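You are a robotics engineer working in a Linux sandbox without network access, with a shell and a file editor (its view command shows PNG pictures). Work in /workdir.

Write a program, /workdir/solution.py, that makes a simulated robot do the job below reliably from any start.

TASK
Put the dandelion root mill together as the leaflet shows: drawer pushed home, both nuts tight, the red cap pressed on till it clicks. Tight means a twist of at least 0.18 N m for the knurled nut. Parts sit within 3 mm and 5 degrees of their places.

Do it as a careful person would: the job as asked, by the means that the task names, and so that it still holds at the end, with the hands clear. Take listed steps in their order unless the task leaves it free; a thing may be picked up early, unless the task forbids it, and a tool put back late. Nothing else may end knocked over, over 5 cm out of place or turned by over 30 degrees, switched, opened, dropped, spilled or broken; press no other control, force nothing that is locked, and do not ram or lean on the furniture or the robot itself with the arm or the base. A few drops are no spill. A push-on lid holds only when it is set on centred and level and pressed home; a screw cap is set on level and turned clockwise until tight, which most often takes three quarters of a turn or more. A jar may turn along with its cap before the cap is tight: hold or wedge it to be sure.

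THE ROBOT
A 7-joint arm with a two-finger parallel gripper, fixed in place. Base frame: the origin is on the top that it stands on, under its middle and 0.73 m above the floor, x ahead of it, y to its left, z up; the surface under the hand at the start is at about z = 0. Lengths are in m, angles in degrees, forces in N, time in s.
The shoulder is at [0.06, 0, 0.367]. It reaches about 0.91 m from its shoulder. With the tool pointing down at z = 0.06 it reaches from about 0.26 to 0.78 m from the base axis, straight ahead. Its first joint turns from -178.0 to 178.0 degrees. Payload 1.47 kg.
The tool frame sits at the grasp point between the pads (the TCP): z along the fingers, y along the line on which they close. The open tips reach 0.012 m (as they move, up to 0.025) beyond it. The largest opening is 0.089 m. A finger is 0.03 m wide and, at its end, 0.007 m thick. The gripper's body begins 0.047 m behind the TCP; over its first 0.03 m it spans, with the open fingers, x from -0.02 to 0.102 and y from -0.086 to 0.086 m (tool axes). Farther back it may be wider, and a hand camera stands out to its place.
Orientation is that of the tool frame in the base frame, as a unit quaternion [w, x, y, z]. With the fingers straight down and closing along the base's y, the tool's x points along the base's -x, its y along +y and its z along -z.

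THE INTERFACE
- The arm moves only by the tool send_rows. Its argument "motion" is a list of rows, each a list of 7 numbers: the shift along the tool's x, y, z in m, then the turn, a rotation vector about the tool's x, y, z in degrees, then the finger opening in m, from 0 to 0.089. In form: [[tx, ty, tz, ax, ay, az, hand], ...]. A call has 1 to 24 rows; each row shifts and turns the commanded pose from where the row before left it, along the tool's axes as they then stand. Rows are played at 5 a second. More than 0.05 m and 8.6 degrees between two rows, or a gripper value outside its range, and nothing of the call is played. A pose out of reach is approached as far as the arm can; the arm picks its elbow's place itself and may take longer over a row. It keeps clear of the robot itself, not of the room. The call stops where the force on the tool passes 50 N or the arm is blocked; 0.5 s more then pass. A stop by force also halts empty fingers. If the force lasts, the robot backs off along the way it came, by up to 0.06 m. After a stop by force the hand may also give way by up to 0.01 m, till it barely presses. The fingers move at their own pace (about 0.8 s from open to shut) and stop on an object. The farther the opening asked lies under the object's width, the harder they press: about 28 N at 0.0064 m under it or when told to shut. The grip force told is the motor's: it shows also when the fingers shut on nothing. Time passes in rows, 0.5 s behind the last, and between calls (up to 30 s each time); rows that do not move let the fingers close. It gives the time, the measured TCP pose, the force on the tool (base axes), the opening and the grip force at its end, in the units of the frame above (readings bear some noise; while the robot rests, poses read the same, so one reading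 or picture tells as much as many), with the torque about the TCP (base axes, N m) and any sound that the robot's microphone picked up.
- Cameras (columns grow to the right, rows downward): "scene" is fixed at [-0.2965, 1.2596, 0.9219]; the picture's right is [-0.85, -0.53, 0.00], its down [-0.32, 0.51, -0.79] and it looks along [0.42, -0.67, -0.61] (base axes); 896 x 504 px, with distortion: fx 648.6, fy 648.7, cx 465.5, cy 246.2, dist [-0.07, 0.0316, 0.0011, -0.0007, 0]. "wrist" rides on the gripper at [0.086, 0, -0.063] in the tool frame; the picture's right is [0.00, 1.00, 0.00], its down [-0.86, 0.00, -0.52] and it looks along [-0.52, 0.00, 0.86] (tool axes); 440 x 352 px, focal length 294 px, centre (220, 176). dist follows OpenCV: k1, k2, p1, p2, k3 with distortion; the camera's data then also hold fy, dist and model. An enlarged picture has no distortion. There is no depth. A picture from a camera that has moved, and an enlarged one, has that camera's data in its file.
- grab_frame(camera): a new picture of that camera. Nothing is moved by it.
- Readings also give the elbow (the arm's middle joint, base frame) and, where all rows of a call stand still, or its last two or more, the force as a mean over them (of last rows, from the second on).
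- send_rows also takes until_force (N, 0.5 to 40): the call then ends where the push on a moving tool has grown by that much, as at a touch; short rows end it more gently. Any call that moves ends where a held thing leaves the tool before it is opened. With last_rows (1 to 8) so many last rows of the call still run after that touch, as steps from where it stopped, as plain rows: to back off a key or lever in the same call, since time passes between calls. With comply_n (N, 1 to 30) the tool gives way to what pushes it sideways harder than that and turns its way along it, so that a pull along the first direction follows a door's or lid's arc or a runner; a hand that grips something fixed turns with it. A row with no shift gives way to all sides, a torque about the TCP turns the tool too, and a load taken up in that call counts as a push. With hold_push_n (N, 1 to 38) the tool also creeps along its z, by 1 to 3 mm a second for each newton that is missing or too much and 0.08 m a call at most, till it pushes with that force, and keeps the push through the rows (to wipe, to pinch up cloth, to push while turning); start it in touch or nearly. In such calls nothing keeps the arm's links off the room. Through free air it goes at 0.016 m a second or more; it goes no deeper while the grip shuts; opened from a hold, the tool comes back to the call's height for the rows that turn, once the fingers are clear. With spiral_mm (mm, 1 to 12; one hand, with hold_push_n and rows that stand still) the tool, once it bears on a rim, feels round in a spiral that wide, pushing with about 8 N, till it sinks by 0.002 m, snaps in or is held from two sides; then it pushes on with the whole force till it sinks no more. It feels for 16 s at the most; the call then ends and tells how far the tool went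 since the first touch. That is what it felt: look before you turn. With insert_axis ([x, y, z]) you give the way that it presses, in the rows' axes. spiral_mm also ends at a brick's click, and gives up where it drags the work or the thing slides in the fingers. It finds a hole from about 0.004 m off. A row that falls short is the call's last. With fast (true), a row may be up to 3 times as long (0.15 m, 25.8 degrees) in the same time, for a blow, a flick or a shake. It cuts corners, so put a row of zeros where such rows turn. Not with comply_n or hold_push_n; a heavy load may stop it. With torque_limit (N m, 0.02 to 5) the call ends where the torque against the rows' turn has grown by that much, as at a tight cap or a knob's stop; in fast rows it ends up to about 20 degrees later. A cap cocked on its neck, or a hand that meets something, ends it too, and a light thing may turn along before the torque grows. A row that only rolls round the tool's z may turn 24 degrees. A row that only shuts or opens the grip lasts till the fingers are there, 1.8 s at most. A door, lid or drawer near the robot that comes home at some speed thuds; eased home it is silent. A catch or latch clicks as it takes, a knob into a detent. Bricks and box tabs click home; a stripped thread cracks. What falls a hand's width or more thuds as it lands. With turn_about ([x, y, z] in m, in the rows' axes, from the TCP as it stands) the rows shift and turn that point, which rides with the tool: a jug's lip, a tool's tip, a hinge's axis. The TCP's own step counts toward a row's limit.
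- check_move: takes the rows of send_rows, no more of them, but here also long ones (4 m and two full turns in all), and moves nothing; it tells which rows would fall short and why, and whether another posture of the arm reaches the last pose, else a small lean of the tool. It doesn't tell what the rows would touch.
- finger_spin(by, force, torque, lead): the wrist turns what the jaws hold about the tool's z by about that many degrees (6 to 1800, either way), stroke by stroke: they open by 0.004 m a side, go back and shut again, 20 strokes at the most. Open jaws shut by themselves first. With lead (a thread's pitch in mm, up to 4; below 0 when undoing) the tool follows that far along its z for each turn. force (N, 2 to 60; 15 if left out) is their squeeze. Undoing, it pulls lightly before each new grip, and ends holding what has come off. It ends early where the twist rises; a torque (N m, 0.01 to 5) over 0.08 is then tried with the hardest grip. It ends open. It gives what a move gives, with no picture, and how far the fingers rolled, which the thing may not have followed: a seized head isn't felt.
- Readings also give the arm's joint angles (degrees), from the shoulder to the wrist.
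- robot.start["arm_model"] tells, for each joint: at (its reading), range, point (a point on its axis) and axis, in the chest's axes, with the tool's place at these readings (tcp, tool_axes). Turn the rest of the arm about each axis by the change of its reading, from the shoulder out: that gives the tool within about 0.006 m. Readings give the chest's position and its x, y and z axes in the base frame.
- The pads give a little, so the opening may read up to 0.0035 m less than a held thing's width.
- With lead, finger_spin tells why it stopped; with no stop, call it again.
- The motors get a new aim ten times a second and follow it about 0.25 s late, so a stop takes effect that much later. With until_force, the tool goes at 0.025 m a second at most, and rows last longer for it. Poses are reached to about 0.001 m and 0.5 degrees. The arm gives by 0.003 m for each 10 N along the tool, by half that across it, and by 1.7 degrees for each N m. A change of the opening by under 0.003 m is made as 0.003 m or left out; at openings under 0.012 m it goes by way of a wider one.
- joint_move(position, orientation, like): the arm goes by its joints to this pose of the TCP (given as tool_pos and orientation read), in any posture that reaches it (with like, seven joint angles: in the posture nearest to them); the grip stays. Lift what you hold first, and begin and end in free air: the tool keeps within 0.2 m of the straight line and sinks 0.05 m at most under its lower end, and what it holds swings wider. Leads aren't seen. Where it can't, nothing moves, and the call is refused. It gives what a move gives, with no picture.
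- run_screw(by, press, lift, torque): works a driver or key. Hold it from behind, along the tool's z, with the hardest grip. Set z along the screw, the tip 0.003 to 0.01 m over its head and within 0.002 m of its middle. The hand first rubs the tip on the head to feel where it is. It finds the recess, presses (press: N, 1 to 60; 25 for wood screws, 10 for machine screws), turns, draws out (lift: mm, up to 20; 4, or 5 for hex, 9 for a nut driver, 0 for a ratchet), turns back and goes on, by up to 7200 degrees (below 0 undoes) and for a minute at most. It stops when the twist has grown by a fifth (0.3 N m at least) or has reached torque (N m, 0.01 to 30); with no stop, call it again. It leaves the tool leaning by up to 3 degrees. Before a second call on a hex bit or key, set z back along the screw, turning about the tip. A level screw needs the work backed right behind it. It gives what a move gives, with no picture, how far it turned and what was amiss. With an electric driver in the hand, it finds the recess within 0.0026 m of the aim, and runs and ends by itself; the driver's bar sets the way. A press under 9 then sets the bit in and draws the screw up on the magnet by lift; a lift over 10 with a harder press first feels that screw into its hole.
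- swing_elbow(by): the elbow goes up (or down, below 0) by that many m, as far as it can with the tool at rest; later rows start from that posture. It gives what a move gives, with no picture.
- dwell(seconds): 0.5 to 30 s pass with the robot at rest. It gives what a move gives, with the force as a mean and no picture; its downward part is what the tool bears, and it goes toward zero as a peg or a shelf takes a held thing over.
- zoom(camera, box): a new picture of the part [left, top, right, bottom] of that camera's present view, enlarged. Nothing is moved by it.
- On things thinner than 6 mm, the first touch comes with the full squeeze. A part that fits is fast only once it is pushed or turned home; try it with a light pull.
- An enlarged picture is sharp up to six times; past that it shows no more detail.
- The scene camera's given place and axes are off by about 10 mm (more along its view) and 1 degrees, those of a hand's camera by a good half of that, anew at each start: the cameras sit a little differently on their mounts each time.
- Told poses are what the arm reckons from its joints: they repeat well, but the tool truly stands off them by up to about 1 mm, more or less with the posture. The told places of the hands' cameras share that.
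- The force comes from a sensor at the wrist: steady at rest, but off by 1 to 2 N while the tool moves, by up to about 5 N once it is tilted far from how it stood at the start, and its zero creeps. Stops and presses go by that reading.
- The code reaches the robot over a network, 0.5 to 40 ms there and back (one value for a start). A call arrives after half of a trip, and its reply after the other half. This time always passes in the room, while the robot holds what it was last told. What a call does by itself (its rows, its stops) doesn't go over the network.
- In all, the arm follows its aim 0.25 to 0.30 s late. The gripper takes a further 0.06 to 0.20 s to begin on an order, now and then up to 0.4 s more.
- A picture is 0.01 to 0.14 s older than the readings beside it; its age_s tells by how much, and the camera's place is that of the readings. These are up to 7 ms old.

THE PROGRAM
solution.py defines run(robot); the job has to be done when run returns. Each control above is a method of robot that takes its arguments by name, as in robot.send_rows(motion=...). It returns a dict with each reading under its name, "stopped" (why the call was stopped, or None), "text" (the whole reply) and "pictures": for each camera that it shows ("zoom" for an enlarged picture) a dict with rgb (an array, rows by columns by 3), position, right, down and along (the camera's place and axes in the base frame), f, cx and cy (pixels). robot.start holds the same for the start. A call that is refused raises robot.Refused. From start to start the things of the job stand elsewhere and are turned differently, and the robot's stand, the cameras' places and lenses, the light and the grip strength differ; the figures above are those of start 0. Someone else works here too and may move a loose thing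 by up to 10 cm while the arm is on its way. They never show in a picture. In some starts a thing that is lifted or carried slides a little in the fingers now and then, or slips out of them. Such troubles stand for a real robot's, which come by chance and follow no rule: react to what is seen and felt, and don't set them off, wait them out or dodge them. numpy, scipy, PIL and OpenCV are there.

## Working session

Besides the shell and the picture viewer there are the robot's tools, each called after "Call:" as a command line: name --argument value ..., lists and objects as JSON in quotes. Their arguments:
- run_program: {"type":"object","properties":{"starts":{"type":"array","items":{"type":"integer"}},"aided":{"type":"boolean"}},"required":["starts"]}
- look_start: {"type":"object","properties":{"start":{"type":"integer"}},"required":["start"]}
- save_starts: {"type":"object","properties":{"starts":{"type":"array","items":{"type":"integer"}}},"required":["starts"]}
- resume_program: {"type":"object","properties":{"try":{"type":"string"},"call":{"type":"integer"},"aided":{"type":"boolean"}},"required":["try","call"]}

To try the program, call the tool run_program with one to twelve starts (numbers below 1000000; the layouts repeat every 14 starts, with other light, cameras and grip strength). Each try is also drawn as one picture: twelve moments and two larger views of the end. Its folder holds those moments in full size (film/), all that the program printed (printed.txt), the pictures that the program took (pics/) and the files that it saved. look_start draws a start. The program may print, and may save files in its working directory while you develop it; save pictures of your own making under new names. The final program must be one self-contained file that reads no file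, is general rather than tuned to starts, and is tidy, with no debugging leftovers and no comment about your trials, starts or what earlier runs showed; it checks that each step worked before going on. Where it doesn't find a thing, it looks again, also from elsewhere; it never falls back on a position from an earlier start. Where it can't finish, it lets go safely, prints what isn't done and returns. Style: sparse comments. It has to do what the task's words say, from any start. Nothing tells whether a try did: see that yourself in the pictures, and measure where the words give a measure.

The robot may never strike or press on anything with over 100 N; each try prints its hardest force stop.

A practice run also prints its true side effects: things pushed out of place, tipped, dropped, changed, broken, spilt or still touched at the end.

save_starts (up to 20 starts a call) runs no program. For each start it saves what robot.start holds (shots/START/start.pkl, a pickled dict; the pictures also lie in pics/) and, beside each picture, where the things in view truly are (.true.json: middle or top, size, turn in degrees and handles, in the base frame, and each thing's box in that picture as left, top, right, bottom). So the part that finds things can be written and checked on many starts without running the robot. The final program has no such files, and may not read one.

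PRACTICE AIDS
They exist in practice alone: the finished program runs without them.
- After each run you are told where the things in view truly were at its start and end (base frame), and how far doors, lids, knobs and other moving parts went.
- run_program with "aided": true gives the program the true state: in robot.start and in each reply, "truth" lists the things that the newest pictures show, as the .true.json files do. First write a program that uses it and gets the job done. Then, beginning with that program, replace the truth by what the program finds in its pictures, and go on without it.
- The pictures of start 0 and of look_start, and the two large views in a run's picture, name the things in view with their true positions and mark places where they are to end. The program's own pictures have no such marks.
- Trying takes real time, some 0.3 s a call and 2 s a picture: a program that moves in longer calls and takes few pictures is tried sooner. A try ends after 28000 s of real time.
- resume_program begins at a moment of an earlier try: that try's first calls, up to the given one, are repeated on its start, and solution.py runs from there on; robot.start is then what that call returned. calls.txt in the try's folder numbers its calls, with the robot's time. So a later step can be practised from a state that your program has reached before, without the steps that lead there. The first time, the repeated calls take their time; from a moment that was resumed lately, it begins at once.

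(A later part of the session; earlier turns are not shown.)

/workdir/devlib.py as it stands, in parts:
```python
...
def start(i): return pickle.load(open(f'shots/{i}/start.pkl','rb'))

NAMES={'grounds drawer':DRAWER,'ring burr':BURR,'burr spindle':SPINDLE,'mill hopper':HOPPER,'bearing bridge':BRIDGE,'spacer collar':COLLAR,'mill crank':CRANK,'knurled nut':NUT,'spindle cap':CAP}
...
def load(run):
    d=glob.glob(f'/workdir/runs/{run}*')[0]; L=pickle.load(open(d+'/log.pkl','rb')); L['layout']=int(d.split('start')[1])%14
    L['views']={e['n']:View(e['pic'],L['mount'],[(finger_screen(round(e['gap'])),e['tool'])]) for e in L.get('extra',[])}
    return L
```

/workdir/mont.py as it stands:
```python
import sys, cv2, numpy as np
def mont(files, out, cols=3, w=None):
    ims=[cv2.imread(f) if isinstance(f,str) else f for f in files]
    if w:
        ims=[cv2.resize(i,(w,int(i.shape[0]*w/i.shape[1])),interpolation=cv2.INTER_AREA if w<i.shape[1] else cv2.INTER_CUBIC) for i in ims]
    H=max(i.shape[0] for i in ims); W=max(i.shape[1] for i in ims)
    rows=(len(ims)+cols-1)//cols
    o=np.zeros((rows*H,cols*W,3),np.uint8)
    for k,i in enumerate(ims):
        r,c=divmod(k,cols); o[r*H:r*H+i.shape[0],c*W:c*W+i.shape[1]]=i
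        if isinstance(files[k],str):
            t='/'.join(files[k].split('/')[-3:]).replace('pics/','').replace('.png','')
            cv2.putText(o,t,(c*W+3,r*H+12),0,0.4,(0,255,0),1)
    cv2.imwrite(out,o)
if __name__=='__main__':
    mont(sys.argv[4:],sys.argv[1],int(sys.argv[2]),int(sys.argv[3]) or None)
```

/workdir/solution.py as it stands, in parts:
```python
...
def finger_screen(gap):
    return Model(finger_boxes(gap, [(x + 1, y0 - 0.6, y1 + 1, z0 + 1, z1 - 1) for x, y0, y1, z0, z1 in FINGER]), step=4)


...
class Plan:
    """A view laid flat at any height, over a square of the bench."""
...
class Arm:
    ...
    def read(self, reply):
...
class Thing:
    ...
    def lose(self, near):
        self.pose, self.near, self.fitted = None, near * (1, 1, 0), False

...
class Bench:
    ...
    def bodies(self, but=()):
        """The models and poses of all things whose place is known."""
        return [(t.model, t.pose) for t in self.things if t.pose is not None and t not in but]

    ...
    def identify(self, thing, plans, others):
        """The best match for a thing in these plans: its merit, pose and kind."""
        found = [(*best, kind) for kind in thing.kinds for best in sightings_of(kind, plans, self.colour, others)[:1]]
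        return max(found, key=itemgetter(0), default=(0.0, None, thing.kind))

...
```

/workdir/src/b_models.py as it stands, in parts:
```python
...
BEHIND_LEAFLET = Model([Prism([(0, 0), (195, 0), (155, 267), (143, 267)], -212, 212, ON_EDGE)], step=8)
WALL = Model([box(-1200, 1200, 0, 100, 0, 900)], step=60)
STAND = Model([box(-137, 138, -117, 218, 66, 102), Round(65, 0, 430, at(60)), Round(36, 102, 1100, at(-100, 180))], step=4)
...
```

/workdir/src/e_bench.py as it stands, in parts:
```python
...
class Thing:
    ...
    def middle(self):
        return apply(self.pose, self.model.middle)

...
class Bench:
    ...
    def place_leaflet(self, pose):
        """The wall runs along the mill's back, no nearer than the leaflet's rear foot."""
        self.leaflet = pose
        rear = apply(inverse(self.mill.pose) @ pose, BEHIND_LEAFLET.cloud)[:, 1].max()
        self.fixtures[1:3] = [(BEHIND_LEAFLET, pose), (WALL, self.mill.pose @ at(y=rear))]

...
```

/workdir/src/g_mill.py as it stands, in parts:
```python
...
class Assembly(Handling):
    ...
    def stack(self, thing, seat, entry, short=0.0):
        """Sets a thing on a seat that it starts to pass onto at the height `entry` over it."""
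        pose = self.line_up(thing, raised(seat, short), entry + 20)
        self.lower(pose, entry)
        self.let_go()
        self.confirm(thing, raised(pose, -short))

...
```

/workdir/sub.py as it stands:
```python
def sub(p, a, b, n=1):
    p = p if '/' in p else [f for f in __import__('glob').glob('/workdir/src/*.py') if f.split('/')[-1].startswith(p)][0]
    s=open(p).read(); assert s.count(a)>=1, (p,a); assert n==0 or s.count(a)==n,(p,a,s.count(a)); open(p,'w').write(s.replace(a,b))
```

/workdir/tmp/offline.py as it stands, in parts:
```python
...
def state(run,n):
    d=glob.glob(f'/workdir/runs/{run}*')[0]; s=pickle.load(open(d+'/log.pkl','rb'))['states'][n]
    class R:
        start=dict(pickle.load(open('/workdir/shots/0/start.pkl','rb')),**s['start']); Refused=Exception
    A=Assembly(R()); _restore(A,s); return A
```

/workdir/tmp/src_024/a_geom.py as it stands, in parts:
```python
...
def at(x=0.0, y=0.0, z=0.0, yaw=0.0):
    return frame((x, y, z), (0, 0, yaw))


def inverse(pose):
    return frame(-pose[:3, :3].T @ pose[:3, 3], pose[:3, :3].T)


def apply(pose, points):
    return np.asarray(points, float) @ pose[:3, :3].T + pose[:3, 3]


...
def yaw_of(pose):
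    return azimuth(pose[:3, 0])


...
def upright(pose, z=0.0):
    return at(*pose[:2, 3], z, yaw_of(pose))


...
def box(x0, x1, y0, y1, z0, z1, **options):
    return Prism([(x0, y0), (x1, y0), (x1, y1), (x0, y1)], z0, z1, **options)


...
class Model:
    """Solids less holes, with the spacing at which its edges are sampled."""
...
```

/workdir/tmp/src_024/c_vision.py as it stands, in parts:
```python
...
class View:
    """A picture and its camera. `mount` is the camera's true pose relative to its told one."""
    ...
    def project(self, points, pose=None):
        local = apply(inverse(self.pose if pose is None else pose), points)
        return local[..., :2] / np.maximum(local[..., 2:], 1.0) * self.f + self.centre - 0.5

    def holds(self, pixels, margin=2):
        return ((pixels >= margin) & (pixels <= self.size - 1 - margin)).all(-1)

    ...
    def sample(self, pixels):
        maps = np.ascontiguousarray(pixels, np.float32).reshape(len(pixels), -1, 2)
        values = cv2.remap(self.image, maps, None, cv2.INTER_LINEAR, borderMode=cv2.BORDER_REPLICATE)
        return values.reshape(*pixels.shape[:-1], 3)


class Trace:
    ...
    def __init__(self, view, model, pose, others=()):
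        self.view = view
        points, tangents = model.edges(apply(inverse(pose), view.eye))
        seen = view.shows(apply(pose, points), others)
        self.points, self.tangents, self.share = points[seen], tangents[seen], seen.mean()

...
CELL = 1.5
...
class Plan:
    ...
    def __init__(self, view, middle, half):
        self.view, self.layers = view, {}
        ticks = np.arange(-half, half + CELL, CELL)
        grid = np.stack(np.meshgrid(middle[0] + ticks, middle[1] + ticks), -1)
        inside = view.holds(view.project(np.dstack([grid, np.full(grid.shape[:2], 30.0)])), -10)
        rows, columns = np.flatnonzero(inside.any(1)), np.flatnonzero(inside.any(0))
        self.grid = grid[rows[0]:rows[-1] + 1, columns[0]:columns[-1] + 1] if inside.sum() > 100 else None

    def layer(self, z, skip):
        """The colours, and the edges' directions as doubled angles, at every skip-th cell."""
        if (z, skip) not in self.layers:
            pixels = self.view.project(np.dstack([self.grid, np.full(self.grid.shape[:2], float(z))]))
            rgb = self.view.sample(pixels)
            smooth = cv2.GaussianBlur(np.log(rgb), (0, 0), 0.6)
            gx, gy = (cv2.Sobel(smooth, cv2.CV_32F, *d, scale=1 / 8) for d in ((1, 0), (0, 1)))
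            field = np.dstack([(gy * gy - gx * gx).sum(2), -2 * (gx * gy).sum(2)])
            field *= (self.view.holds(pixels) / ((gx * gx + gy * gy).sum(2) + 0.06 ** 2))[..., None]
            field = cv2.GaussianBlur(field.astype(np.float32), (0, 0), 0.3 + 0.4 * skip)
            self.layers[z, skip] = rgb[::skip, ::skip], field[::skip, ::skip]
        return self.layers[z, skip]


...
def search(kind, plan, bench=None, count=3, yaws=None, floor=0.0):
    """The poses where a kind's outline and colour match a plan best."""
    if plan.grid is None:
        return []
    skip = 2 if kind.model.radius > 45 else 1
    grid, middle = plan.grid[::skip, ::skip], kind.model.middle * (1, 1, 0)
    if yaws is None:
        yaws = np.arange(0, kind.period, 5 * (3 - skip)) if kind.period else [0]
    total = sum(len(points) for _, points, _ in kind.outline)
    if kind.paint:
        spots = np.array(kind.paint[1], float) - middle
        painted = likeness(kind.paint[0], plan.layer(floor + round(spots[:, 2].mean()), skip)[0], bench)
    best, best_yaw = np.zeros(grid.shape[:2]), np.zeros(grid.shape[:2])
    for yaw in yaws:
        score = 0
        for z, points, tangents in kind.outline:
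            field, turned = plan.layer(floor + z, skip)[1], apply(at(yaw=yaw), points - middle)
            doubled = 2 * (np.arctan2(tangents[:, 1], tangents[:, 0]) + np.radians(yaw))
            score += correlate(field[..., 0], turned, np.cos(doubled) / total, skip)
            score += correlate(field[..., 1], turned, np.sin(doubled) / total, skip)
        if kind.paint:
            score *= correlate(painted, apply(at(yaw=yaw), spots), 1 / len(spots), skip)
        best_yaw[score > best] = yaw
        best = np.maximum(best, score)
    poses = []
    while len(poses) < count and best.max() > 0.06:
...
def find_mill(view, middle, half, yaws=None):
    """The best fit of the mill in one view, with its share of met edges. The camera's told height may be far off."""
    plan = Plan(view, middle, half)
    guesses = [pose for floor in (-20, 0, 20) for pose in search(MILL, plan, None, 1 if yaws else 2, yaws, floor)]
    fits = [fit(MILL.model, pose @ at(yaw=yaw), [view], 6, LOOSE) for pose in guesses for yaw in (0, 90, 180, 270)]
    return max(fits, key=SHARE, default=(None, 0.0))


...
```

```bash
cd /workdir && ls shots | head -40; cat devlib.py | head -60; cat tmp/offline.py; python3 -c "
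import json,glob
f=glob.glob('shots/8/**/*scene*.true.json',recursive=True); print(f); d=json.load(open(f[0])); t=d['things'] if isinstance(d,dict) else d
for x in t: print(x)
" | cut -c1-220
```

```text
0
1
10
11
12
13
2
3
4
5
6
7
8
9
import cv2; cv2.setNumThreads(1)
import pickle, cv2, numpy as np, glob, json, time, sys
for _f in ['src/a_geom.py','src/b_models.py','src/c_vision.py']:
    try: exec(compile(open('/workdir/'+_f).read(),_f,'exec'))
    except FileNotFoundError: pass
from mont import mont
np.set_printoptions(precision=2,suppress=True,linewidth=200)
def draw(view, items, k=2):
    im=np.clip(view.image-20,0,255).astype(np.uint8)[:,:,::-1]
    im=cv2.resize(im,None,fx=k,fy=k,interpolation=cv2.INTER_CUBIC)
    for model,pose in items:
        t=Trace(view,model,pose,[o for o in items if o[0] is not model])
        if len(t.points)<2: continue
        t.match(pose,0.6)
        for p,ok in zip(view.project(apply(pose,t.points)),t.agrees(pose)):
            cv2.circle(im,tuple(np.round(((p+.5)*k-.5)*8).astype(int)),8,(0,255,0) if ok else (255,0,255),-1,cv2.LINE_AA,3)
    return im
def fitdims(make, dims, pose, views, free, mount=None, reach=(3,3,2,1.2,.8,.6,.6), freedom=FLAT):
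    """fit model dimensions: match at fixed correspondences via nearest model point shift"""
    dims=dict(dims)
    from scipy.spatial import cKDTree
    for r in reach:
        m=make(dims)
        tr=[t for t in (Trace(v,m,pose) for v in views) if len(t.points)>5]
        for t in tr: t.match(pose,r)
        shifts=[]
        for key in free:
            d2=dict(dims); d2[key]+=0.01; m2=make(d2); row=[]
            for t in tr:
                e=apply(inverse(pose),t.view.eye)
                P=np.vstack([s.edges(e,m.step)[0] for s in m2.solids]+[s.edges(None,m.step)[0] for s in m2.holes])
                dd,i=cKDTree(P).query(t.points); row.append((P[i]-t.points)/0.01*(dd<0.05)[:,None])
            shifts.append(row)
        base=[t.points.copy() for t in tr]
        def res(d):
            out=[]
            for j,t in enumerate(tr):
                t.points=base[j]+sum(d[12+k]*shifts[k][j] for k in range(len(free)))
                out.append(t.errors(pose@frame(d[:3],d[3:6]),t.view.pose@frame(d[6:9],d[9:12])))
            return np.concatenate(out)
        x=solve(res,tr,np.zeros(12+len(free)),list(freedom)+([5,5,5,1,1,1] if mount is not None else [1e-4]*6)+[2]*len(free))
        pose=pose@frame(x[:3],x[3:6])
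        if mount is not None: mount[:]=mount@frame(x[6:9],x[9:12])
        for k,key in enumerate(free): dims[key]+=x[12+k]
    print({k:round(float(v),2) for k,v in dims.items()}, pose[:3,3], rotvec(pose))
    return dims,pose

def start(i): return pickle.load(open(f'shots/{i}/start.pkl','rb'))

NAMES={'grounds drawer':DRAWER,'ring burr':BURR,'burr spindle':SPINDLE,'mill hopper':HOPPER,'bearing bridge':BRIDGE,'spacer collar':COLLAR,'mill crank':CRANK,'knurled nut':NUT,'spindle cap':CAP}
def truth(i):
    out=[]
    for t in json.load(open(f'/workdir/shots/{i}/pics/000_scene.true.json'))['things']:
        k=NAMES.get(t['name'])
        if k is None: continue
        p=at(t['centre'][0]*1000,t['centre'][1]*1000,0,t['yaw'])
        if k is DRAWER: p=p@at(0,-32)
        if k is CRANK: p=p@at(-39.5,0)
        if k is SPINDLE: k=HOLDER
        out.append((k,p))
import pickle, sys, glob, numpy as np, os
_cwd=os.getcwd(); os.chdir('/tmp')
exec(''.join(open(f).read() for f in sorted(glob.glob('/workdir/src/*.py')))+open('/workdir/tmp/log.py').read())
os.chdir(_cwd)
def state(run,n):
    d=glob.glob(f'/workdir/runs/{run}*')[0]; s=pickle.load(open(d+'/log.pkl','rb'))['states'][n]
    class R:
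        start=dict(pickle.load(open('/workdir/shots/0/start.pkl','rb')),**s['start']); Refused=Exception
    A=Assembly(R()); _restore(A,s); return A
['shots/8/pics/000_scene.true.json']
{'name': 'grounds drawer', 'centre': [0.26, 0.197, 0.024], 'size': [0.1, 0.118, 0.048], 'yaw': 49.0, 'tilt': 0, 'foot_top_z': [0.0, 0.048], 'box': [326, 225, 387, 281]}
{'name': 'ring burr', 'centre': [0.708, 0.286, 0.011], 'size': [0.04, 0.046, 0.021], 'yaw': 110.0, 'tilt': 0, 'foot_top_z': [0.0, 0.021], 'box': [527, 390, 554, 423]}
{'name': 'burr spindle', 'centre': [0.592, 0.387, 0.073], 'size': [0.025, 0.025, 0.121], 'yaw': -8.0, 'tilt': 0, 'foot_top_z': [0.012, 0.133], 'box': [539, 279, 555, 332]}
{'name': 'mill hopper', 'centre': [0.155, 0.322, 0.023], 'size': [0.06, 0.058, 0.046], 'yaw': 87.0, 'tilt': 0, 'foot_top_z': [0.0, 0.046], 'box': [375, 185, 405, 220]}
{'name': 'bearing bridge', 'centre': [0.516, 0.122, 0.01], 'size': [0.12, 0.022, 0.02], 'yaw': 40.0, 'tilt': 0, 'foot_top_z': [0.0, 0.02], 'box': [351, 356, 424, 387]}
{'name': 'spacer collar', 'centre': [0.2, 0.452, 0.008], 'size': [0.02, 0.02, 0.016], 'yaw': 154.0, 'tilt': 0, 'foot_top_z': [0.0, 0.016], 'box': [451, 192, 460, 204]}
{'name': 'mill crank', 'centre': [0.733, 0.38, 0.017], 'size': [0.101, 0.024, 0.034], 'yaw': -151.0, 'tilt': 0, 'foot_top_z': [0.0, 0.034], 'box': [567, 366, 631, 411]}
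{'name': 'knurled nut', 'centre': [0.429, 0.177, 0.008], 'size': [0.026, 0.026, 0.015], 'yaw': 67.0, 'tilt': 0, 'foot_top_z': [0.0, 0.015], 'box': [384, 313, 399, 328]}
{'name': 'knurled nut', 'centre': [0.645, 0.254, 0.008], 'size': [0.026, 0.026, 0.015], 'yaw': 45.0, 'tilt': 0, 'foot_top_z': [0.0, 0.015], 'box': [491, 379, 508, 396]}
{'name': 'spindle cap', 'centre': [0.29, 0.41, 0.009], 'size': [0.018, 0.018, 0.017], 'yaw': -101.0, 'tilt': 0, 'foot_top_z': [0.0, 0.017], 'box': [458, 224, 466, 230]}
{'name': 'spindle holder', 'centre': [0.592, 0.387, 0.01], 'size': [0.06, 0.06, 0.02], 'yaw': -8.0, 'tilt': 0, 'foot_top_z': [0.0, 0.02], 'box': [522, 310, 571, 353]}
```

```bash
cd /workdir && cat > tmp/n1.py <<'E'
from devlib import *
ims=[]
for i in range(14):
    s=start(i); v=View(s['pictures']['scene'])
    mill,share=find_mill(v,(350,0),650); mill=upright(mill)
    names={}
    for cam in ('scene','wrist'):
        for t in json.load(open(f'shots/{i}/pics/000_{cam}.true.json'))['things']:
            names[t['name']+str(t['centre'])]=(t['name'],apply(inverse(mill),np.array(t['centre'])*1000).round(),t['size'])
    xs=np.array([p for n,p,_ in names.values() if n in NAMES])
    print(i,mill[:2,3].round(),round(yaw_of(mill)),'base in mill',apply(inverse(mill),(0,0,0))[:2].round(),'parts',xs.min(0)[:2],xs.max(0)[:2],[(n,p.tolist()) for n,p,_ in names.values() if n not in NAMES and 'spindle holder' not in n])
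    im=np.clip(v.image-20,0,255).astype(np.uint8)[:,:,::-1].copy()
    for x in (-600,-450,450,600):
        a,b=v.project(apply(mill,[(x,-350,0),(x,300,0)])); cv2.line(im,tuple(a.astype(int)),tuple(b.astype(int)),(0,255,0),1)
    for y in (-350,):
        a,b=v.project(apply(mill,[(-600,y,0),(600,y,0)])); cv2.line(im,tuple(a.astype(int)),tuple(b.astype(int)),(0,255,0),1)
    ims.append(cv2.resize(im,None,fx=.6,fy=.6,interpolation=cv2.INTER_AREA))
ims.append(ims[0]*0)
cv2.imwrite('tmp/m.png',np.vstack([np.hstack(ims[k:k+3]) for k in range(0,15,3)]))
E
./py tmp/n1.py | cut -c1-330
```

```text
0 [383. 422.] -89 base in mill [ 417. -388.] parts [-299. -192.] [321. 110.] []
1 [505.  -5.] -45 base in mill [-361. -353.] parts [-311. -179.] [320. 140.] [('flower sign', [-436.0, 62.0, 38.0]), ('lettuce sign', [-436.0, 6.0, 38.0]), ('leaf sign', [-496.0, 62.0, 38.0]), ('sign holder', [-466.0, 34.0, 10.0]), ('root sign', [-496.0, 5.0, 38.0])]
2 [373. 391.] -1 base in mill [-365. -398.] parts [-362. -288.] [404.  11.] [('mill leaflet', [310.0, 175.0, 133.0])]
3 [427. 385.] -1 base in mill [-422. -390.] parts [-291. -264.] [171. 107.] []
4 [439. 370.] 0 base in mill [-436. -373.] parts [-215. -255.] [325. 163.] [('lettuce sign', [-464.0, -14.0, 38.0]), ('flower sign', [-465.0, 42.0, 38.0])]
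5 [580. -69.] -44 base in mill [-462. -357.] parts [-279. -215.] [274. 142.] []
6 [ 377. -359.] -90 base in mill [-360. -376.] parts [-251. -267.] [336. 129.] []
7 [307. 381.] 0 base in mill [-306. -382.] parts [-245. -243.] [267. 173.] [('mill leaflet', [302.0, 211.0, 133.0])]
8 [426. 376.] 0 base in mill [-428. -374.] parts [-271. -255.] [307.  77.] []
9 [406. 332.] 0 base in mill [-404. -334.] parts [-353. -247.] [349. 131.] [('flower sign', [-481.0, 31.0, 38.0]), ('lettuce sign', [-481.0, -25.0, 38.0]), ('leaf sign', [-541.0, 31.0, 38.0]), ('root sign', [-541.0, -25.0, 38.0]), ('sign holder', [-511.0, 3.0, 10.0])]
10 [441. 388.] -1 base in mill [-434. -396.] parts [-212. -275.] [274. 136.] []
11 [352. 357.] 0 base in mill [-352. -358.] parts [-203. -293.] [367.  72.] [('flower sign', [-428.0, 57.0, 38.0]), ('lettuce sign', [-427.0, 1.0, 38.0])]
12 [349. 382.] 0 base in mill [-351. -380.] parts [-304. -224.] [362.  66.] [('flower sign', [-474.0, 36.0, 38.0]), ('lettuce sign', [-474.0, -20.0, 38.0]), ('leaf sign', [-534.0, 36.0, 38.0]), ('root sign', [-534.0, -20.0, 38.0]), ('sign holder', [-504.0, 8.0, 10.0]), ('lettuce heart', [-470.0, -137.0, 14.0])]
13 [423. 358.] 0 base in mill [-425. -357.] parts [-371. -237.] [370.  45.] []
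```

View /workdir/tmp/m.png

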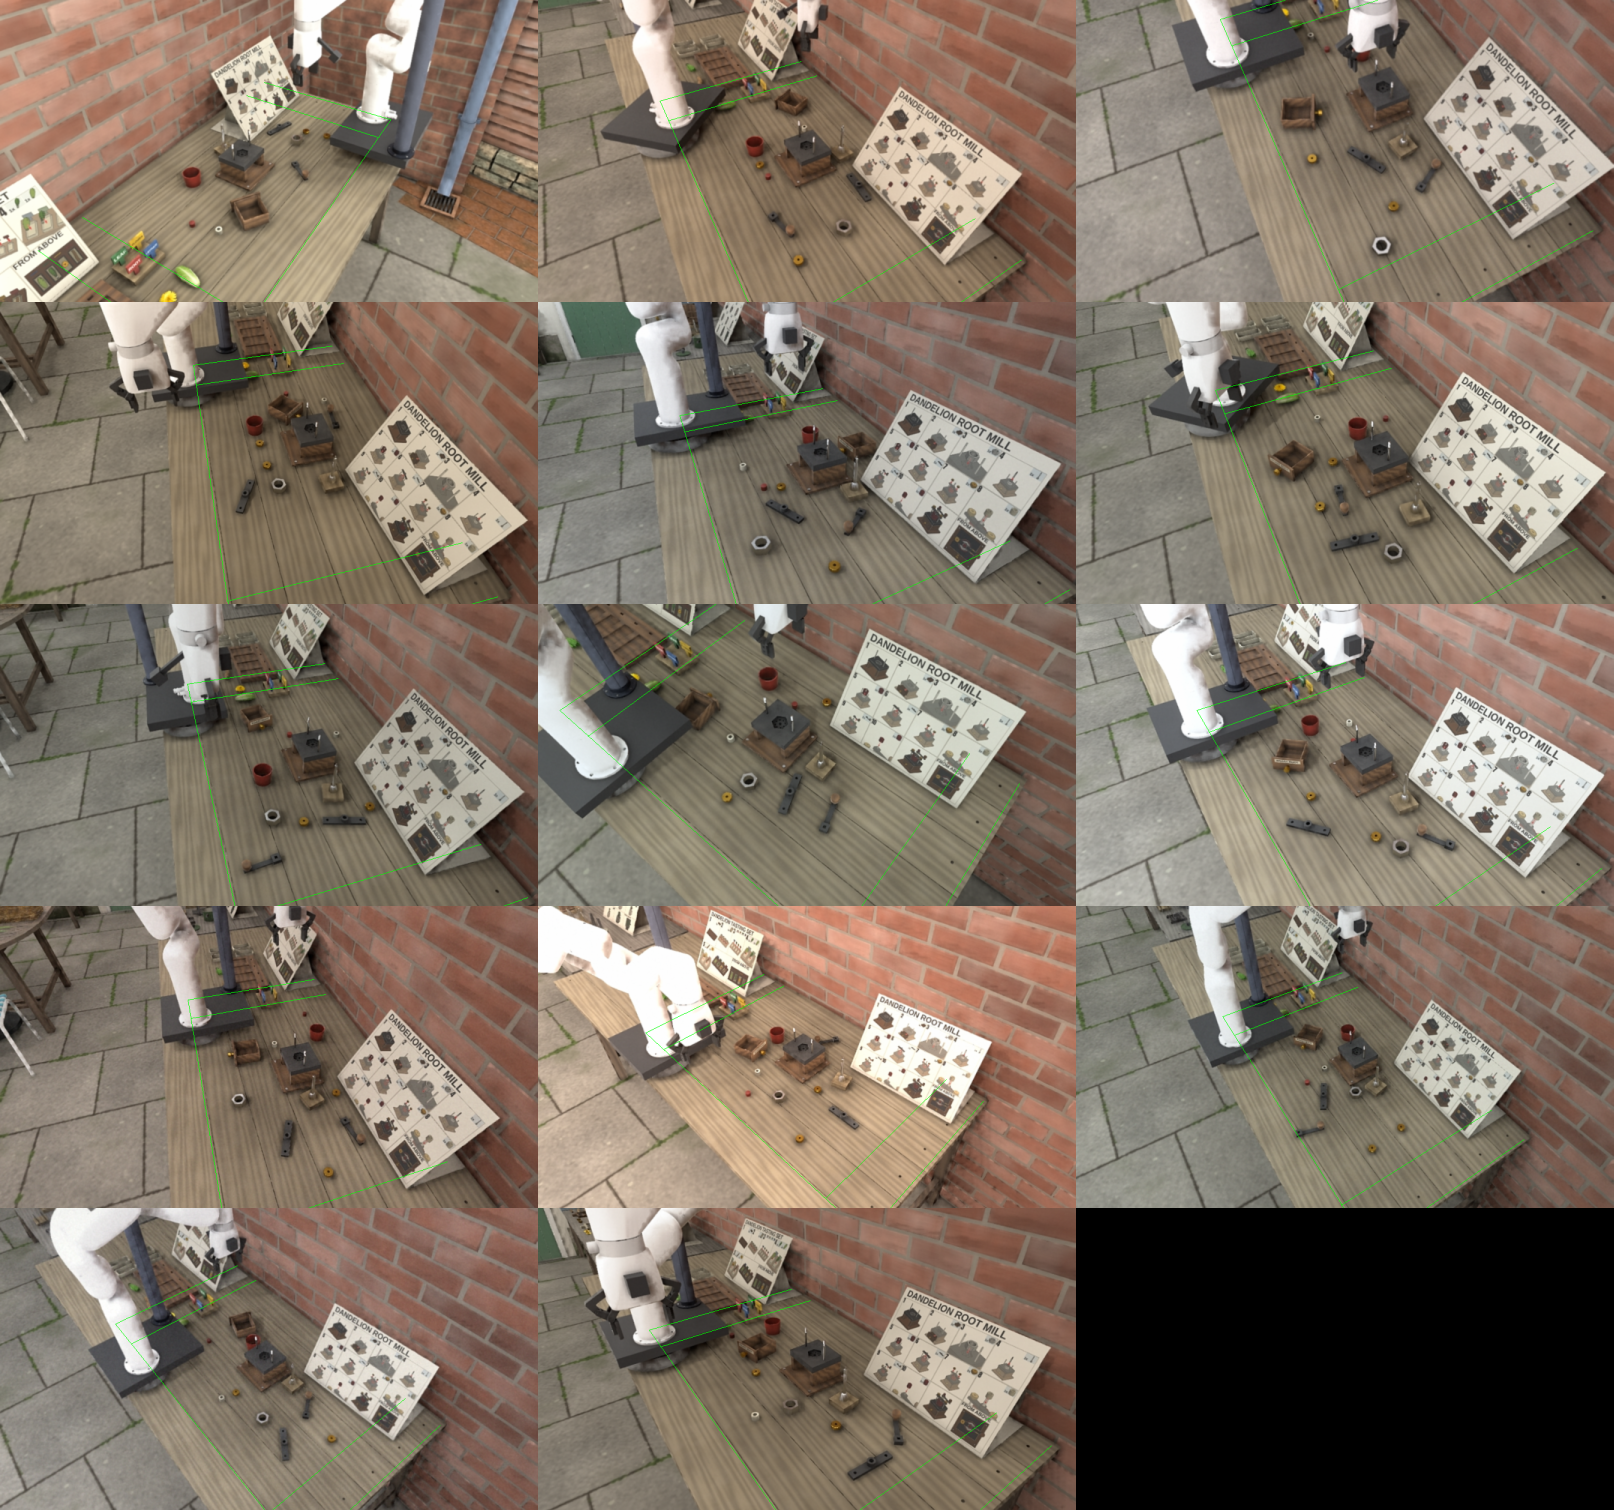

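```bash
cd /workdir && for s in 28 29 30 31 32 33 34 35; do echo $s $(stat -c %y runs/024_start$s/solution.py | cut -c12-19) $(stat -c %y runs/024_start$s/log.txt | cut -c12-19) $(tail -1 runs/024_start$s/log.txt); done; cat > tmp/mem.py <<'E'
import resource,time
exec(open('/workdir/tmp/offline.py').read())
rss=lambda: resource.getrusage(resource.RUSAGE_SELF).ru_maxrss//1024
print('models',rss())
L=pickle.load(open('runs/029_start8/log.pkl','rb')); ex=L['extra']; print(len(ex),[e['n'] for e in ex]); mount=L['mount']; del L
A=state('029_start8',330); print('state',rss())
plans=[]
for e in [e for e in ex if e['n']>330][:17]:
    v=View(e['pic'],mount,[(finger_screen(0),e['tool'])]); plans.append(Plan(v,v.eye,420))
print('plans',len(plans),rss())
for t in (A.nuts[0],A.hopper):
    t.lose(t.middle); t0=time.time(); r=A.identify(t,plans[:4],A.fixtures+A.bodies()); print(t.kind.name,round(r[0],2),rss(),round(time.time()-t0))
E
./py tmp/mem.py; cat py; cat src/a_geom.py | head -30
```

```text
28 09:04:14 09:21:28 402 end t 931.6 real 1033
29 09:04:36 09:20:45 342 end t 878.8 real 966
30 09:04:15 09:19:51 352 end t 856.0 real 935
31 09:04:35 09:28:10 454 end t 1251.1 real 1411
32 09:04:36 09:21:20 371 end t 896.7 real 1001
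33 09:04:14 09:09:35 127 end t 217.8 real 319
34 09:04:14 09:14:46 353 end t 563.9 real 630
35 09:04:36 09:20:42 347 end t 898.4 real 963
models 90
35 [24, 31, 39, 46, 54, 103, 145, 152, 159, 166, 180, 193, 206, 218, 230, 243, 255, 267, 337, 344, 351, 358, 365, 372, 379, 386, 393, 401, 408, 415, 422, 429, 436, 443, 451]
state 222
plans 17 421
nut 0.82 471 25
hopper 0.91 570 38
#!/bin/bash
cd /workdir; PYTHONPATH=$PYTHONPATH:/workdir OMP_NUM_THREADS=1 OPENBLAS_NUM_THREADS=1 exec python3 "$@"
"""Puts the dandelion root mill together in the order of its leaflet.

Every thing is found by fitting a solid model to the edges in the cameras' pictures.
Lengths are in mm, angles in degrees, forces in N; poses are 4 x 4 matrices in the base frame.
"""
from contextlib import suppress
from functools import lru_cache
from operator import itemgetter

import cv2
import numpy as np
from scipy.spatial.transform import Rotation

# ---------------------------------------------------------------- geometry

UP = np.array([0.0, 0.0, 1.0])
FAR = 1e5


def rotation(vector):
    return Rotation.from_rotvec(np.asarray(vector, float), degrees=True).as_matrix()


def rotvec(matrix):
    return Rotation.from_matrix(matrix[:3, :3]).as_rotvec(degrees=True)


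def frame(position=(0, 0, 0), turn=(0, 0, 0)):
    pose = np.eye(4)
    pose[:3, :3] = turn if np.ndim(turn) == 2 else rotation(turn)
```

```bash
cd /workdir && cat show.py | head -30; sed -n '/^273 /,/^329 /p' runs/029_start8/log.txt | cut -c1-170 | head -50; ./py show.py 029_start8 1.1 273 288 293 298 303 309 316 329
```

```text
from devlib import *
# show.py run k pic[:b] ...   (b: draw the pose before the fit)
L=pickle.load(open(glob.glob(f'runs/{sys.argv[1]}*')[0]+'/log.pkl','rb')); k=float(sys.argv[2]); ims=[]
for a in sys.argv[3:]:
    n=int(a.split(':')[0]); r=[p for p in L['pics'] if p['n']==n][-1]
    m=eval(r['model'][0]); m=getattr(m,'model',m)
    v=View(r['pic'],r['mount'],[(finger_screen(round(r['gap'])),r['tool'])])
    im=draw(v,[] if a.endswith(':n') else [(m,r['before' if a.endswith(':b') else 'after'])],k*440/v.size[0])
    cv2.putText(im,f"{n} {r['who']}",(4,14),0,0.5,(0,255,255),1); ims.append(cv2.resize(im,(int(440*k),int(352*k))))
c=max(1,min(len(ims),int(1400/(440*k))))
while len(ims)%c: ims.append(ims[0]*0)
cv2.imwrite('tmp/m.png',np.vstack([np.hstack(ims[i:i+c]) for i in range(0,len(ims),c)]))
273 inspect True pic 273 share 0.64 [1.1 0 0] [0 0 -0.1] FALL 96
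277 grip [16.5 0 72.1] gap 9.9 q [17.2 -19.5]
281 hold True pic 281 share 0.87 [26.4 -0.1 68.9] turn [-0.2 -0.8 -0.4] gap 9.9 q [-0.2 -10.2]
285 send_r24 until=4 m=[13. 21.1 155.8] F=[0 0.4 0.1] Tz=0.0 g=9.9 F!
287 send_r18 until=8 m=[12.9 21. 155.7] F=[-0.4 0 0.3] Tz=0.0 g=9.9 F!
288 hold True pic 288 share 0.90 [26.4 -0.3 69.1] turn [0.1 -0.4 -1.1] gap 9.9 q [-0.1 -10]
289 send_r1 hold_=9,spira=4 m=[12.8 25. 153.8] F=[1.3 -2.9 8.] Tz=0.08 g=9.9 went: [-0.0001, 0.0038, -0.002]
290 dwell m=[12.9 25.1 153.8] F=[1.4 -2.9 8.] Tz=0.07 g=9.9 
292 send_r16 until=8 m=[12.6 25.2 153.7] F=[1.3 -0.9 0.6] Tz=0.06 g=9.9 F!
293 hold True pic 293 share 0.88 [23.9 0.8 69.1] turn [-0.1 0 1.2] gap 9.9 q [0.1 -9.9]
294 send_r1 hold_=9,spira=4 m=[10 22.5 149.8] F=[2.4 -4.9 7.8] Tz=0.09 g=10.3 went: [-0.0028, -0.0026, -0.0039]
295 dwell m=[9.9 22.6 149.9] F=[2.4 -4.9 7.9] Tz=0.09 g=10.3 
296 send_r1 m=[9.7 22.4 150] F=[2.4 -2.7 2.7] Tz=0.06 g=10.3 
297 send_r15 until=8 m=[10.1 22.3 149.8] F=[2.1 -1.5 1.3] Tz=0.05 g=9.9 F!
298 hold True pic 298 share 0.82 [22.5 2. 66.] turn [-0.2 3.9 2.5] gap 9.9 q [0.6 -7.6]
299 send_r1 hold_=9,spira=4 m=[9.9 25.2 145.5] F=[1.1 -0.3 4.8] Tz=0.05 g=9.9 went: [0.0, 0.0029, -0.0042]
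300 dwell m=[9.9 25.1 145.5] F=[1.3 -0.6 4.7] Tz=0.03 g=9.9 
302 send_r13 until=8 m=[10.2 23.9 144.7] F=[0.4 -0.2 1.7] Tz=0.03 g=9.9 F!
303 hold True pic 303 share 0.94 [22.5 0.1 57.5] turn [0.8 7.8 -1.9] gap 9.9 q [1.2 -7.8]
305 TROUBLE the spindle didn't go down on its seat
305 recover
306 == the spindle (t=485 real=1393)
309 hold True pic 309 share 0.73 [22.4 0.2 57.7] turn [-0.1 -0.1 1.2] gap 9.9 q [2.6 -30.1]
313 send_r24 until=4 m=[0.2 30.4 140.3] F=[0.2 -0.3 0.2] Tz=-0.03 g=9.9 F!
315 send_r19 until=8 m=[-0.1 30.8 140.1] F=[0 -0.2 0.3] Tz=-0.03 g=9.9 F!
316 hold True pic 316 share 0.92 [24.6 -0.1 57.7] turn [0 0 -0.6] gap 9.9 q [2.8 -29.7]
317 send_r1 hold_=9,spira=4 m=[-2.5 27.1 123.4] F=[0.2 -0.7 0.6] Tz=-0.01 g=9.9 went: [-0.0023, -0.0028, -0.0164] | SANK
318 lowered [-2.2 -3. 68.4] yaw -90.3 lean 1.3
320 send_r7 m=[-4.3 44.3 137.5] F=[0.3 0 0.3] Tz=-0.05 g=19.4 out of reach, approached as far as the arm can: row 3 (row 3: the arm is stretched; short by 0.012 m and 0.0
329 seen pic 329 share 0.15 None
```

View /workdir/tmp/m.png

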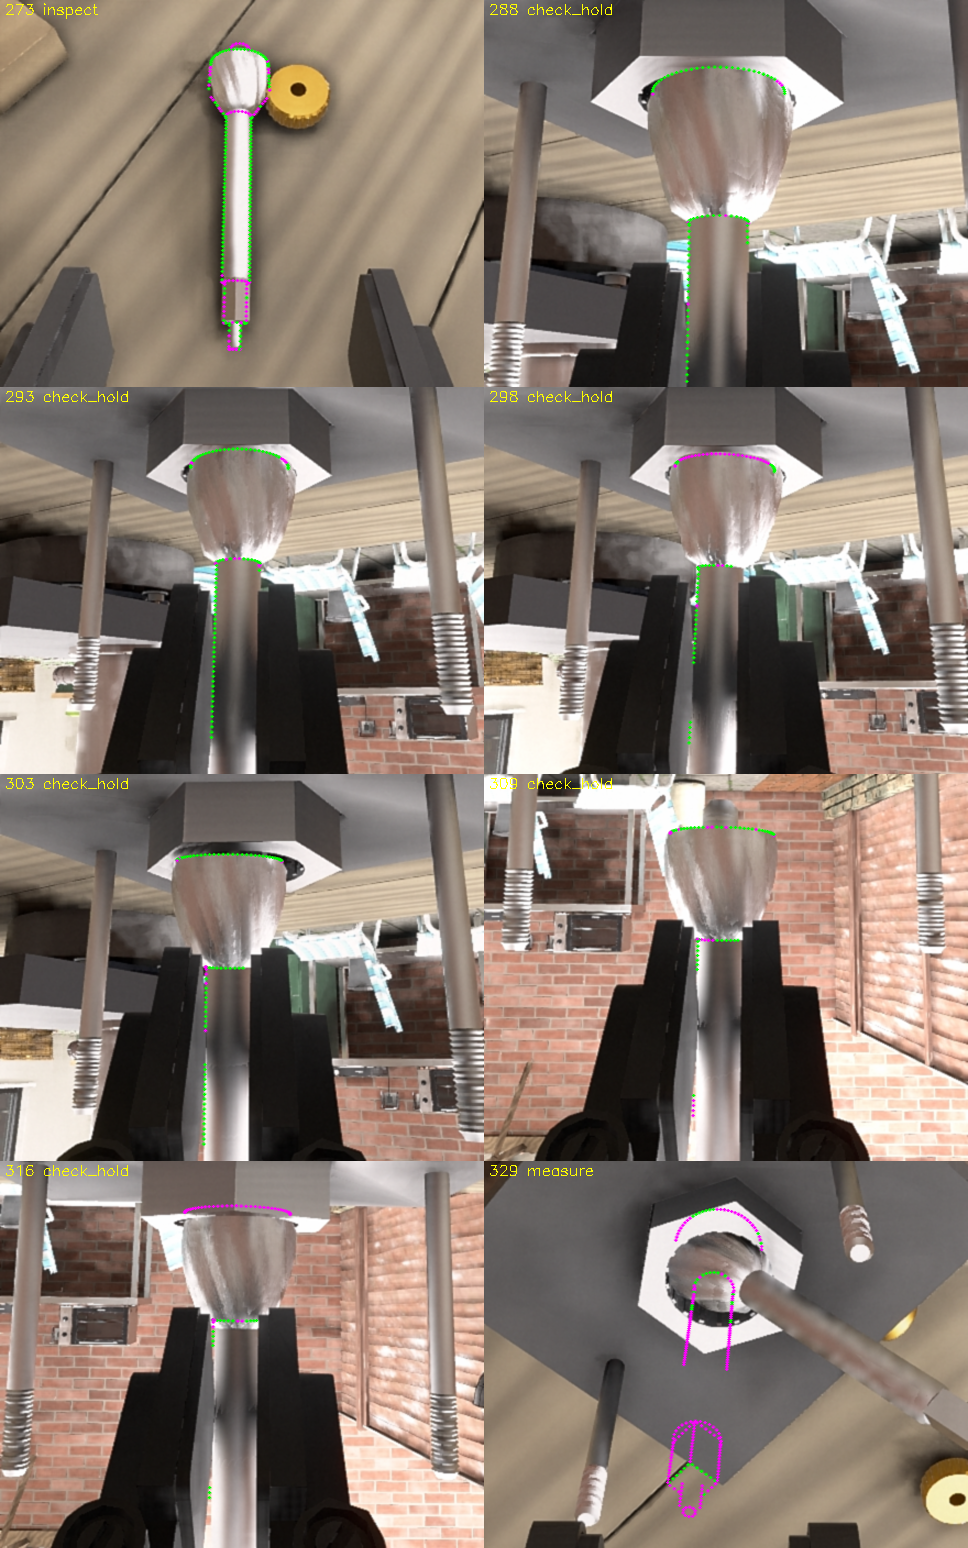

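```bash
cd /workdir && cp -r src tmp/src_029 && cat > tmp/e1.py <<'E'
from sub import sub
sub('c','''        self.view, self.layers = view, {}
        ticks = np.arange(-half, half + CELL, CELL)
        grid = np.stack(np.meshgrid(middle[0] + ticks, middle[1] + ticks), -1)
''','''        self.view = view
        ticks = np.arange(-half, half + CELL, CELL)
        grid = np.stack(np.meshgrid(middle[0] + ticks, middle[1] + ticks), -1).astype(np.float32)
''')
sub('c','''        if (z, skip) not in self.layers:
            pixels = self.view.project(np.dstack([self.grid, np.full(self.grid.shape[:2], float(z))]))
            rgb = self.view.sample(pixels)
            smooth = cv2.GaussianBlur(np.log(rgb), (0, 0), 0.6)
            gx, gy = (cv2.Sobel(smooth, cv2.CV_32F, *d, scale=1 / 8) for d in ((1, 0), (0, 1)))
            field = np.dstack([(gy * gy - gx * gx).sum(2), -2 * (gx * gy).sum(2)])
            field *= (self.view.holds(pixels) / ((gx * gx + gy * gy).sum(2) + 0.06 ** 2))[..., None]
            field = cv2.GaussianBlur(field.astype(np.float32), (0, 0), 0.3 + 0.4 * skip)
            self.layers[z, skip] = rgb[::skip, ::skip], field[::skip, ::skip]
        return self.layers[z, skip]
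''','''        pixels = self.view.project(np.dstack([self.grid, np.full(self.grid.shape[:2], float(z))]))
        rgb = self.view.sample(pixels)
        smooth = cv2.GaussianBlur(np.log(rgb), (0, 0), 0.6)
        gx, gy = (cv2.Sobel(smooth, cv2.CV_32F, *d, scale=1 / 8) for d in ((1, 0), (0, 1)))
        field = np.dstack([(gy * gy - gx * gx).sum(2), -2 * (gx * gy).sum(2)])
        field *= (self.view.holds(pixels) / ((gx * gx + gy * gy).sum(2) + 0.06 ** 2))[..., None]
        field = cv2.GaussianBlur(field.astype(np.float32), (0, 0), 0.3 + 0.4 * skip)
        return rgb[::skip, ::skip], field[::skip, ::skip].copy()
''')
sub('c','''    total = sum(len(points) for _, points, _ in kind.outline)
''','''    total = sum(len(points) for _, points, _ in kind.outline)
    fields = [plan.layer(floor + z, skip)[1] for z, _, _ in kind.outline]
''')
sub('c','''        for z, points, tangents in kind.outline:
            field, turned = plan.layer(floor + z, skip)[1], apply(at(yaw=yaw), points - middle)
''','''        for field, (_, points, tangents) in zip(fields, kind.outline):
            turned = apply(at(yaw=yaw), points - middle)
''')
sub('b','''WALL = Model(''','''OTHERS_WORK = Model([box(-1200, -480, -200, 400, 0, 70), box(-1200, -510, 100, 400, 0, 275)], step=25)
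WALL = Model(''')
sub('e','''        """The wall runs along the mill's back, no nearer than the leaflet's rear foot."""''',
'''        """The wall runs along the mill's back, no nearer than the leaflet's rear foot. Others work on the left."""''')
sub('e','''        self.fixtures[1:3] = [(BEHIND_LEAFLET, pose), (WALL, self.mill.pose @ at(y=rear))]''',
'''        self.fixtures[1:4] = [(BEHIND_LEAFLET, pose), (WALL, self.mill.pose @ at(y=rear)), (OTHERS_WORK, self.mill.pose)]''')
E
./py tmp/e1.py && sed -n 30,273p src/a_geom.py
```

```text
    pose[:3, :3] = turn if np.ndim(turn) == 2 else rotation(turn)
    pose[:3, 3] = position
    return pose


def at(x=0.0, y=0.0, z=0.0, yaw=0.0):
    return frame((x, y, z), (0, 0, yaw))


def inverse(pose):
    return frame(-pose[:3, :3].T @ pose[:3, 3], pose[:3, :3].T)


def apply(pose, points):
    return np.asarray(points, float) @ pose[:3, :3].T + pose[:3, 3]


def shifted(pose, by):
    return frame(by) @ pose


def raised(pose, by):
    return shifted(pose, (0, 0, by))


def unit(vector):
    vector = np.asarray(vector, float)
    return vector / (np.linalg.norm(vector, axis=-1, keepdims=True) + 1e-12)


def wrap(angle, period=360.0):
    return (angle + period / 2) % period - period / 2


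def azimuth(vector):
    return float(np.degrees(np.arctan2(vector[1], vector[0])))


def heading(angle):
    return np.array([np.cos(np.radians(angle)), np.sin(np.radians(angle)), 0.0])


def yaw_of(pose):
    return azimuth(pose[:3, 0])


def lean_of(pose):
    return float(np.degrees(np.arccos(np.clip(pose[2, 2], -1, 1))))


def upright(pose, z=0.0):
    return at(*pose[:2, 3], z, yaw_of(pose))


def apart(a, b):
    return float(np.linalg.norm(a[:3, 3] - b[:3, 3]))


def tool_down(position, side, pitch=0.0):
    """Fingers down with the camera toward the azimuth `side`; a positive pitch turns them away from it."""
    return at(*position, side) @ frame(turn=(180, 0, 0)) @ frame(turn=(0, -pitch, 0))


# ---------------------------------------------------------------- solids

class Prism:
    """A convex polygon, counter-clockwise, drawn out from z0 to z1."""

    def __init__(self, corners, z0, z1, pose=None, rims=(0, 1)):
        self.corners, self.z, self.rims = np.array(corners, float), (z0, z1), rims
        self.pose = np.eye(4) if pose is None else pose
        self.back = inverse(self.pose)
        self.sides = np.roll(self.corners, -1, 0) - self.corners
        self.normals = unit(self.sides)[:, ::-1] * (1, -1)
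        self.offsets = (self.normals * self.corners).sum(1)

    def distance(self, points):
        p = apply(self.back, points)
        across = (p[..., :2] @ self.normals.T - self.offsets).max(-1)
        return np.maximum(across, np.maximum(self.z[0] - p[..., 2], p[..., 2] - self.z[1]))

    def edges(self, eye, step):
        lines = [((*c, self.z[k]), (*(c + s), self.z[k])) for k in self.rims for c, s in zip(self.corners, self.sides)]
        if eye is not None and len(self.rims) == 2:
            lines += [((*c, self.z[0]), (*c, self.z[1])) for c in self.corners]
        return sample_lines(lines, step, self.pose)


class Round:
    """A cylinder or cone frustum about z."""

    def __init__(self, radius, z0, z1, pose=None, rims=(0, 1), top_radius=None, flanks=True):
        self.r = (radius, radius if top_radius is None else top_radius)
        self.z, self.rims, self.flanks = (z0, z1), rims, flanks
        self.pose = np.eye(4) if pose is None else pose
        self.back = inverse(self.pose)

    def distance(self, points):
        p = apply(self.back, points)
        across = np.hypot(p[..., 0], p[..., 1]) - np.interp(p[..., 2], self.z, self.r)
        return np.maximum(across, np.maximum(self.z[0] - p[..., 2], p[..., 2] - self.z[1]))

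    def edges(self, eye, step):
        lines = []
        for k in self.rims:
            count = max(10, int(2 * np.pi * self.r[k] / step))
            half = np.pi / count
            a = np.arange(count + 1) * 2 * half
            ring = np.c_[np.cos(a), np.sin(a)] * self.r[k] / np.cos(half)
            lines += [((*p, self.z[k]), (*q, self.z[k])) for p, q in zip(ring, ring[1:])]
        if eye is not None and self.flanks:
            e = apply(self.back, eye)
            slope = (self.r[1] - self.r[0]) / (self.z[1] - self.z[0])
            grazing = (self.r[0] + slope * (e[2] - self.z[0])) / max(np.hypot(e[0], e[1]), 1e-6)
            for sign in (-1, 1) if abs(grazing) < 0.9 else ():
                d = heading(azimuth(e) + sign * np.degrees(np.arccos(grazing)))
                lines.append((d * self.r[0] + UP * self.z[0], d * self.r[1] + UP * self.z[1]))
        return sample_lines(lines, step, self.pose)


class Board:
    """A box with rounded edges, which show only where they form its outline."""

    def __init__(self, x0, x1, y0, y1, z0, z1, rounding=1.5):
        self.sharp, self.r = box(x0, x1, y0, y1, z0, z1), rounding
        self.centre = np.array([x0 + x1, y0 + y1, z0 + z1]) / 2
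        self.core = np.abs([x1 - x0, y1 - y0, z1 - z0]) / 2 - rounding

    def distance(self, points):
        q = np.abs(points - self.centre) - self.core
        return np.linalg.norm(np.maximum(q, 0), axis=-1) + np.minimum(q.max(-1), 0) - self.r

    def edges(self, eye, step):
        if np.linalg.norm(eye) > FAR / 2:
            return self.sharp.edges(eye, step)
        lines = []
        for k in range(3):
            along, b, c = np.roll(np.eye(3), -k, 0)
            for out in (b + c, b - c, c - b, -b - c):
                middle = self.centre + out * self.core
                normal = unit(np.cross(along, eye - middle))
                normal *= np.sign(normal @ out)
                if (normal * out).min() > -1e-6:
                    lines.append([middle + self.r * normal + end * along * self.core for end in (-1, 1)])
        return sample_lines(lines, step, np.eye(4))


def sample_lines(lines, step, pose):
    if not lines:
        return np.zeros((0, 3)), np.zeros((0, 3))
    start, end = np.array(lines, float).transpose(1, 0, 2)
    counts = np.maximum(1, (np.linalg.norm(end - start, axis=1) / step - 0.2).astype(int))
    which = np.repeat(np.arange(len(lines)), counts)
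    share = (np.arange(len(which)) - (np.cumsum(counts) - counts)[which] + 0.5) / counts[which]
    points = start[which] + (end - start)[which] * share[:, None]
    return apply(pose, points), unit(end - start)[which] @ pose[:3, :3].T


def box(x0, x1, y0, y1, z0, z1, **options):
    return Prism([(x0, y0), (x1, y0), (x1, y1), (x0, y1)], z0, z1, **options)


def square(width, z0, z1, **options):
    return box(-width / 2, width / 2, -width / 2, width / 2, z0, z1, **options)


def hexagon(flats, z0, z1, **options):
    return Prism([heading(30 + 60 * k)[:2] * flats / np.sqrt(3) for k in range(6)], z0, z1, **options)


class Model:
    """Solids less holes, with the spacing at which its edges are sampled."""

    def __init__(self, solids, holes=(), step=2.0):
        self.solids, self.holes, self.step = list(solids), list(holes), step
        self.cloud = np.vstack([s.edges(np.array([FAR, 0, FAR]), 2.5 * step)[0] for s in self.solids])
        self.middle = (self.cloud.min(0) + self.cloud.max(0)) / 2
        self.radius = np.linalg.norm(self.cloud - self.middle, axis=1).max()

    def distance(self, points):
        d = np.min([s.distance(points) for s in self.solids], 0)
        for hole in self.holes:
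            d = np.maximum(d, -hole.distance(points))
        return d

    def blocks(self, points, eye):
        """Tells which of the points this model hides from the eye."""
        rays = unit(eye - points)
        nearest = ((self.middle - points) * rays).sum(1)
        depth = np.maximum(0.8, nearest - self.radius)
        end = np.minimum(np.linalg.norm(eye - points, axis=1), nearest + self.radius)
        passing = np.linalg.norm(points + rays * nearest[:, None] - self.middle, axis=1)
        live, hidden = np.flatnonzero((passing < self.radius) & (depth < end)), np.zeros(len(points), bool)
        while len(live):
            d = self.distance(points[live] + rays[live] * depth[live, None])
            hidden[live] = d < -0.1
            depth[live] += np.maximum(d * 0.9, 0.8)
            live = live[~hidden[live] & (depth[live] < end[live])]
        return hidden

    def edges(self, eye=None):
        """Points and tangents of the edges, only the visible ones where an eye is given."""
        found = [s.edges(eye, self.step) for s in self.solids] + [h.edges(None, self.step) for h in self.holes]
        points, tangents = (np.vstack(v) for v in zip(*found))
        keep = self.distance(points) > -0.1
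        for hole in self.holes:
            keep &= hole.distance(points) > -0.1
        points, tangents = points[keep], tangents[keep]
        if eye is None:
            return points, tangents
        seen = ~self.blocks(points, eye)
        return points[seen], tangents[seen]


class Turned(Model):
    """A model as it lies in another frame."""

    def __init__(self, model, pose):
        self.model, self.pose, self.back = model, pose, inverse(pose)
        self.cloud, self.middle, self.radius = apply(pose, model.cloud), apply(pose, model.middle), model.radius

    def distance(self, points):
        return self.model.distance(apply(self.back, points))

    def edges(self, eye):
        points, tangents = self.model.edges(apply(self.back, eye))
        return apply(self.pose, points), tangents @ self.pose[:3, :3].T


def clearance(a, pose_a, b, pose_b):
    """A lower bound of the distance between two models, below zero where they overlap."""
    between = inverse(pose_b) @ pose_a
    rough = np.linalg.norm(apply(between, a.middle) - b.middle) - a.radius - b.radius
    if rough > 40:
        return rough
    return min(b.distance(apply(between, a.cloud)).min(), a.distance(apply(inverse(between), b.cloud)).min())


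def overlap(a, pose_a, b, pose_b):
    """Tells whether two models stand in each other."""
    between = np.linalg.norm(apply(pose_a, a.middle) - apply(pose_b, b.middle))
    return between < 10 or clearance(a, raised(pose_a, 1), b, pose_b) < -4
```

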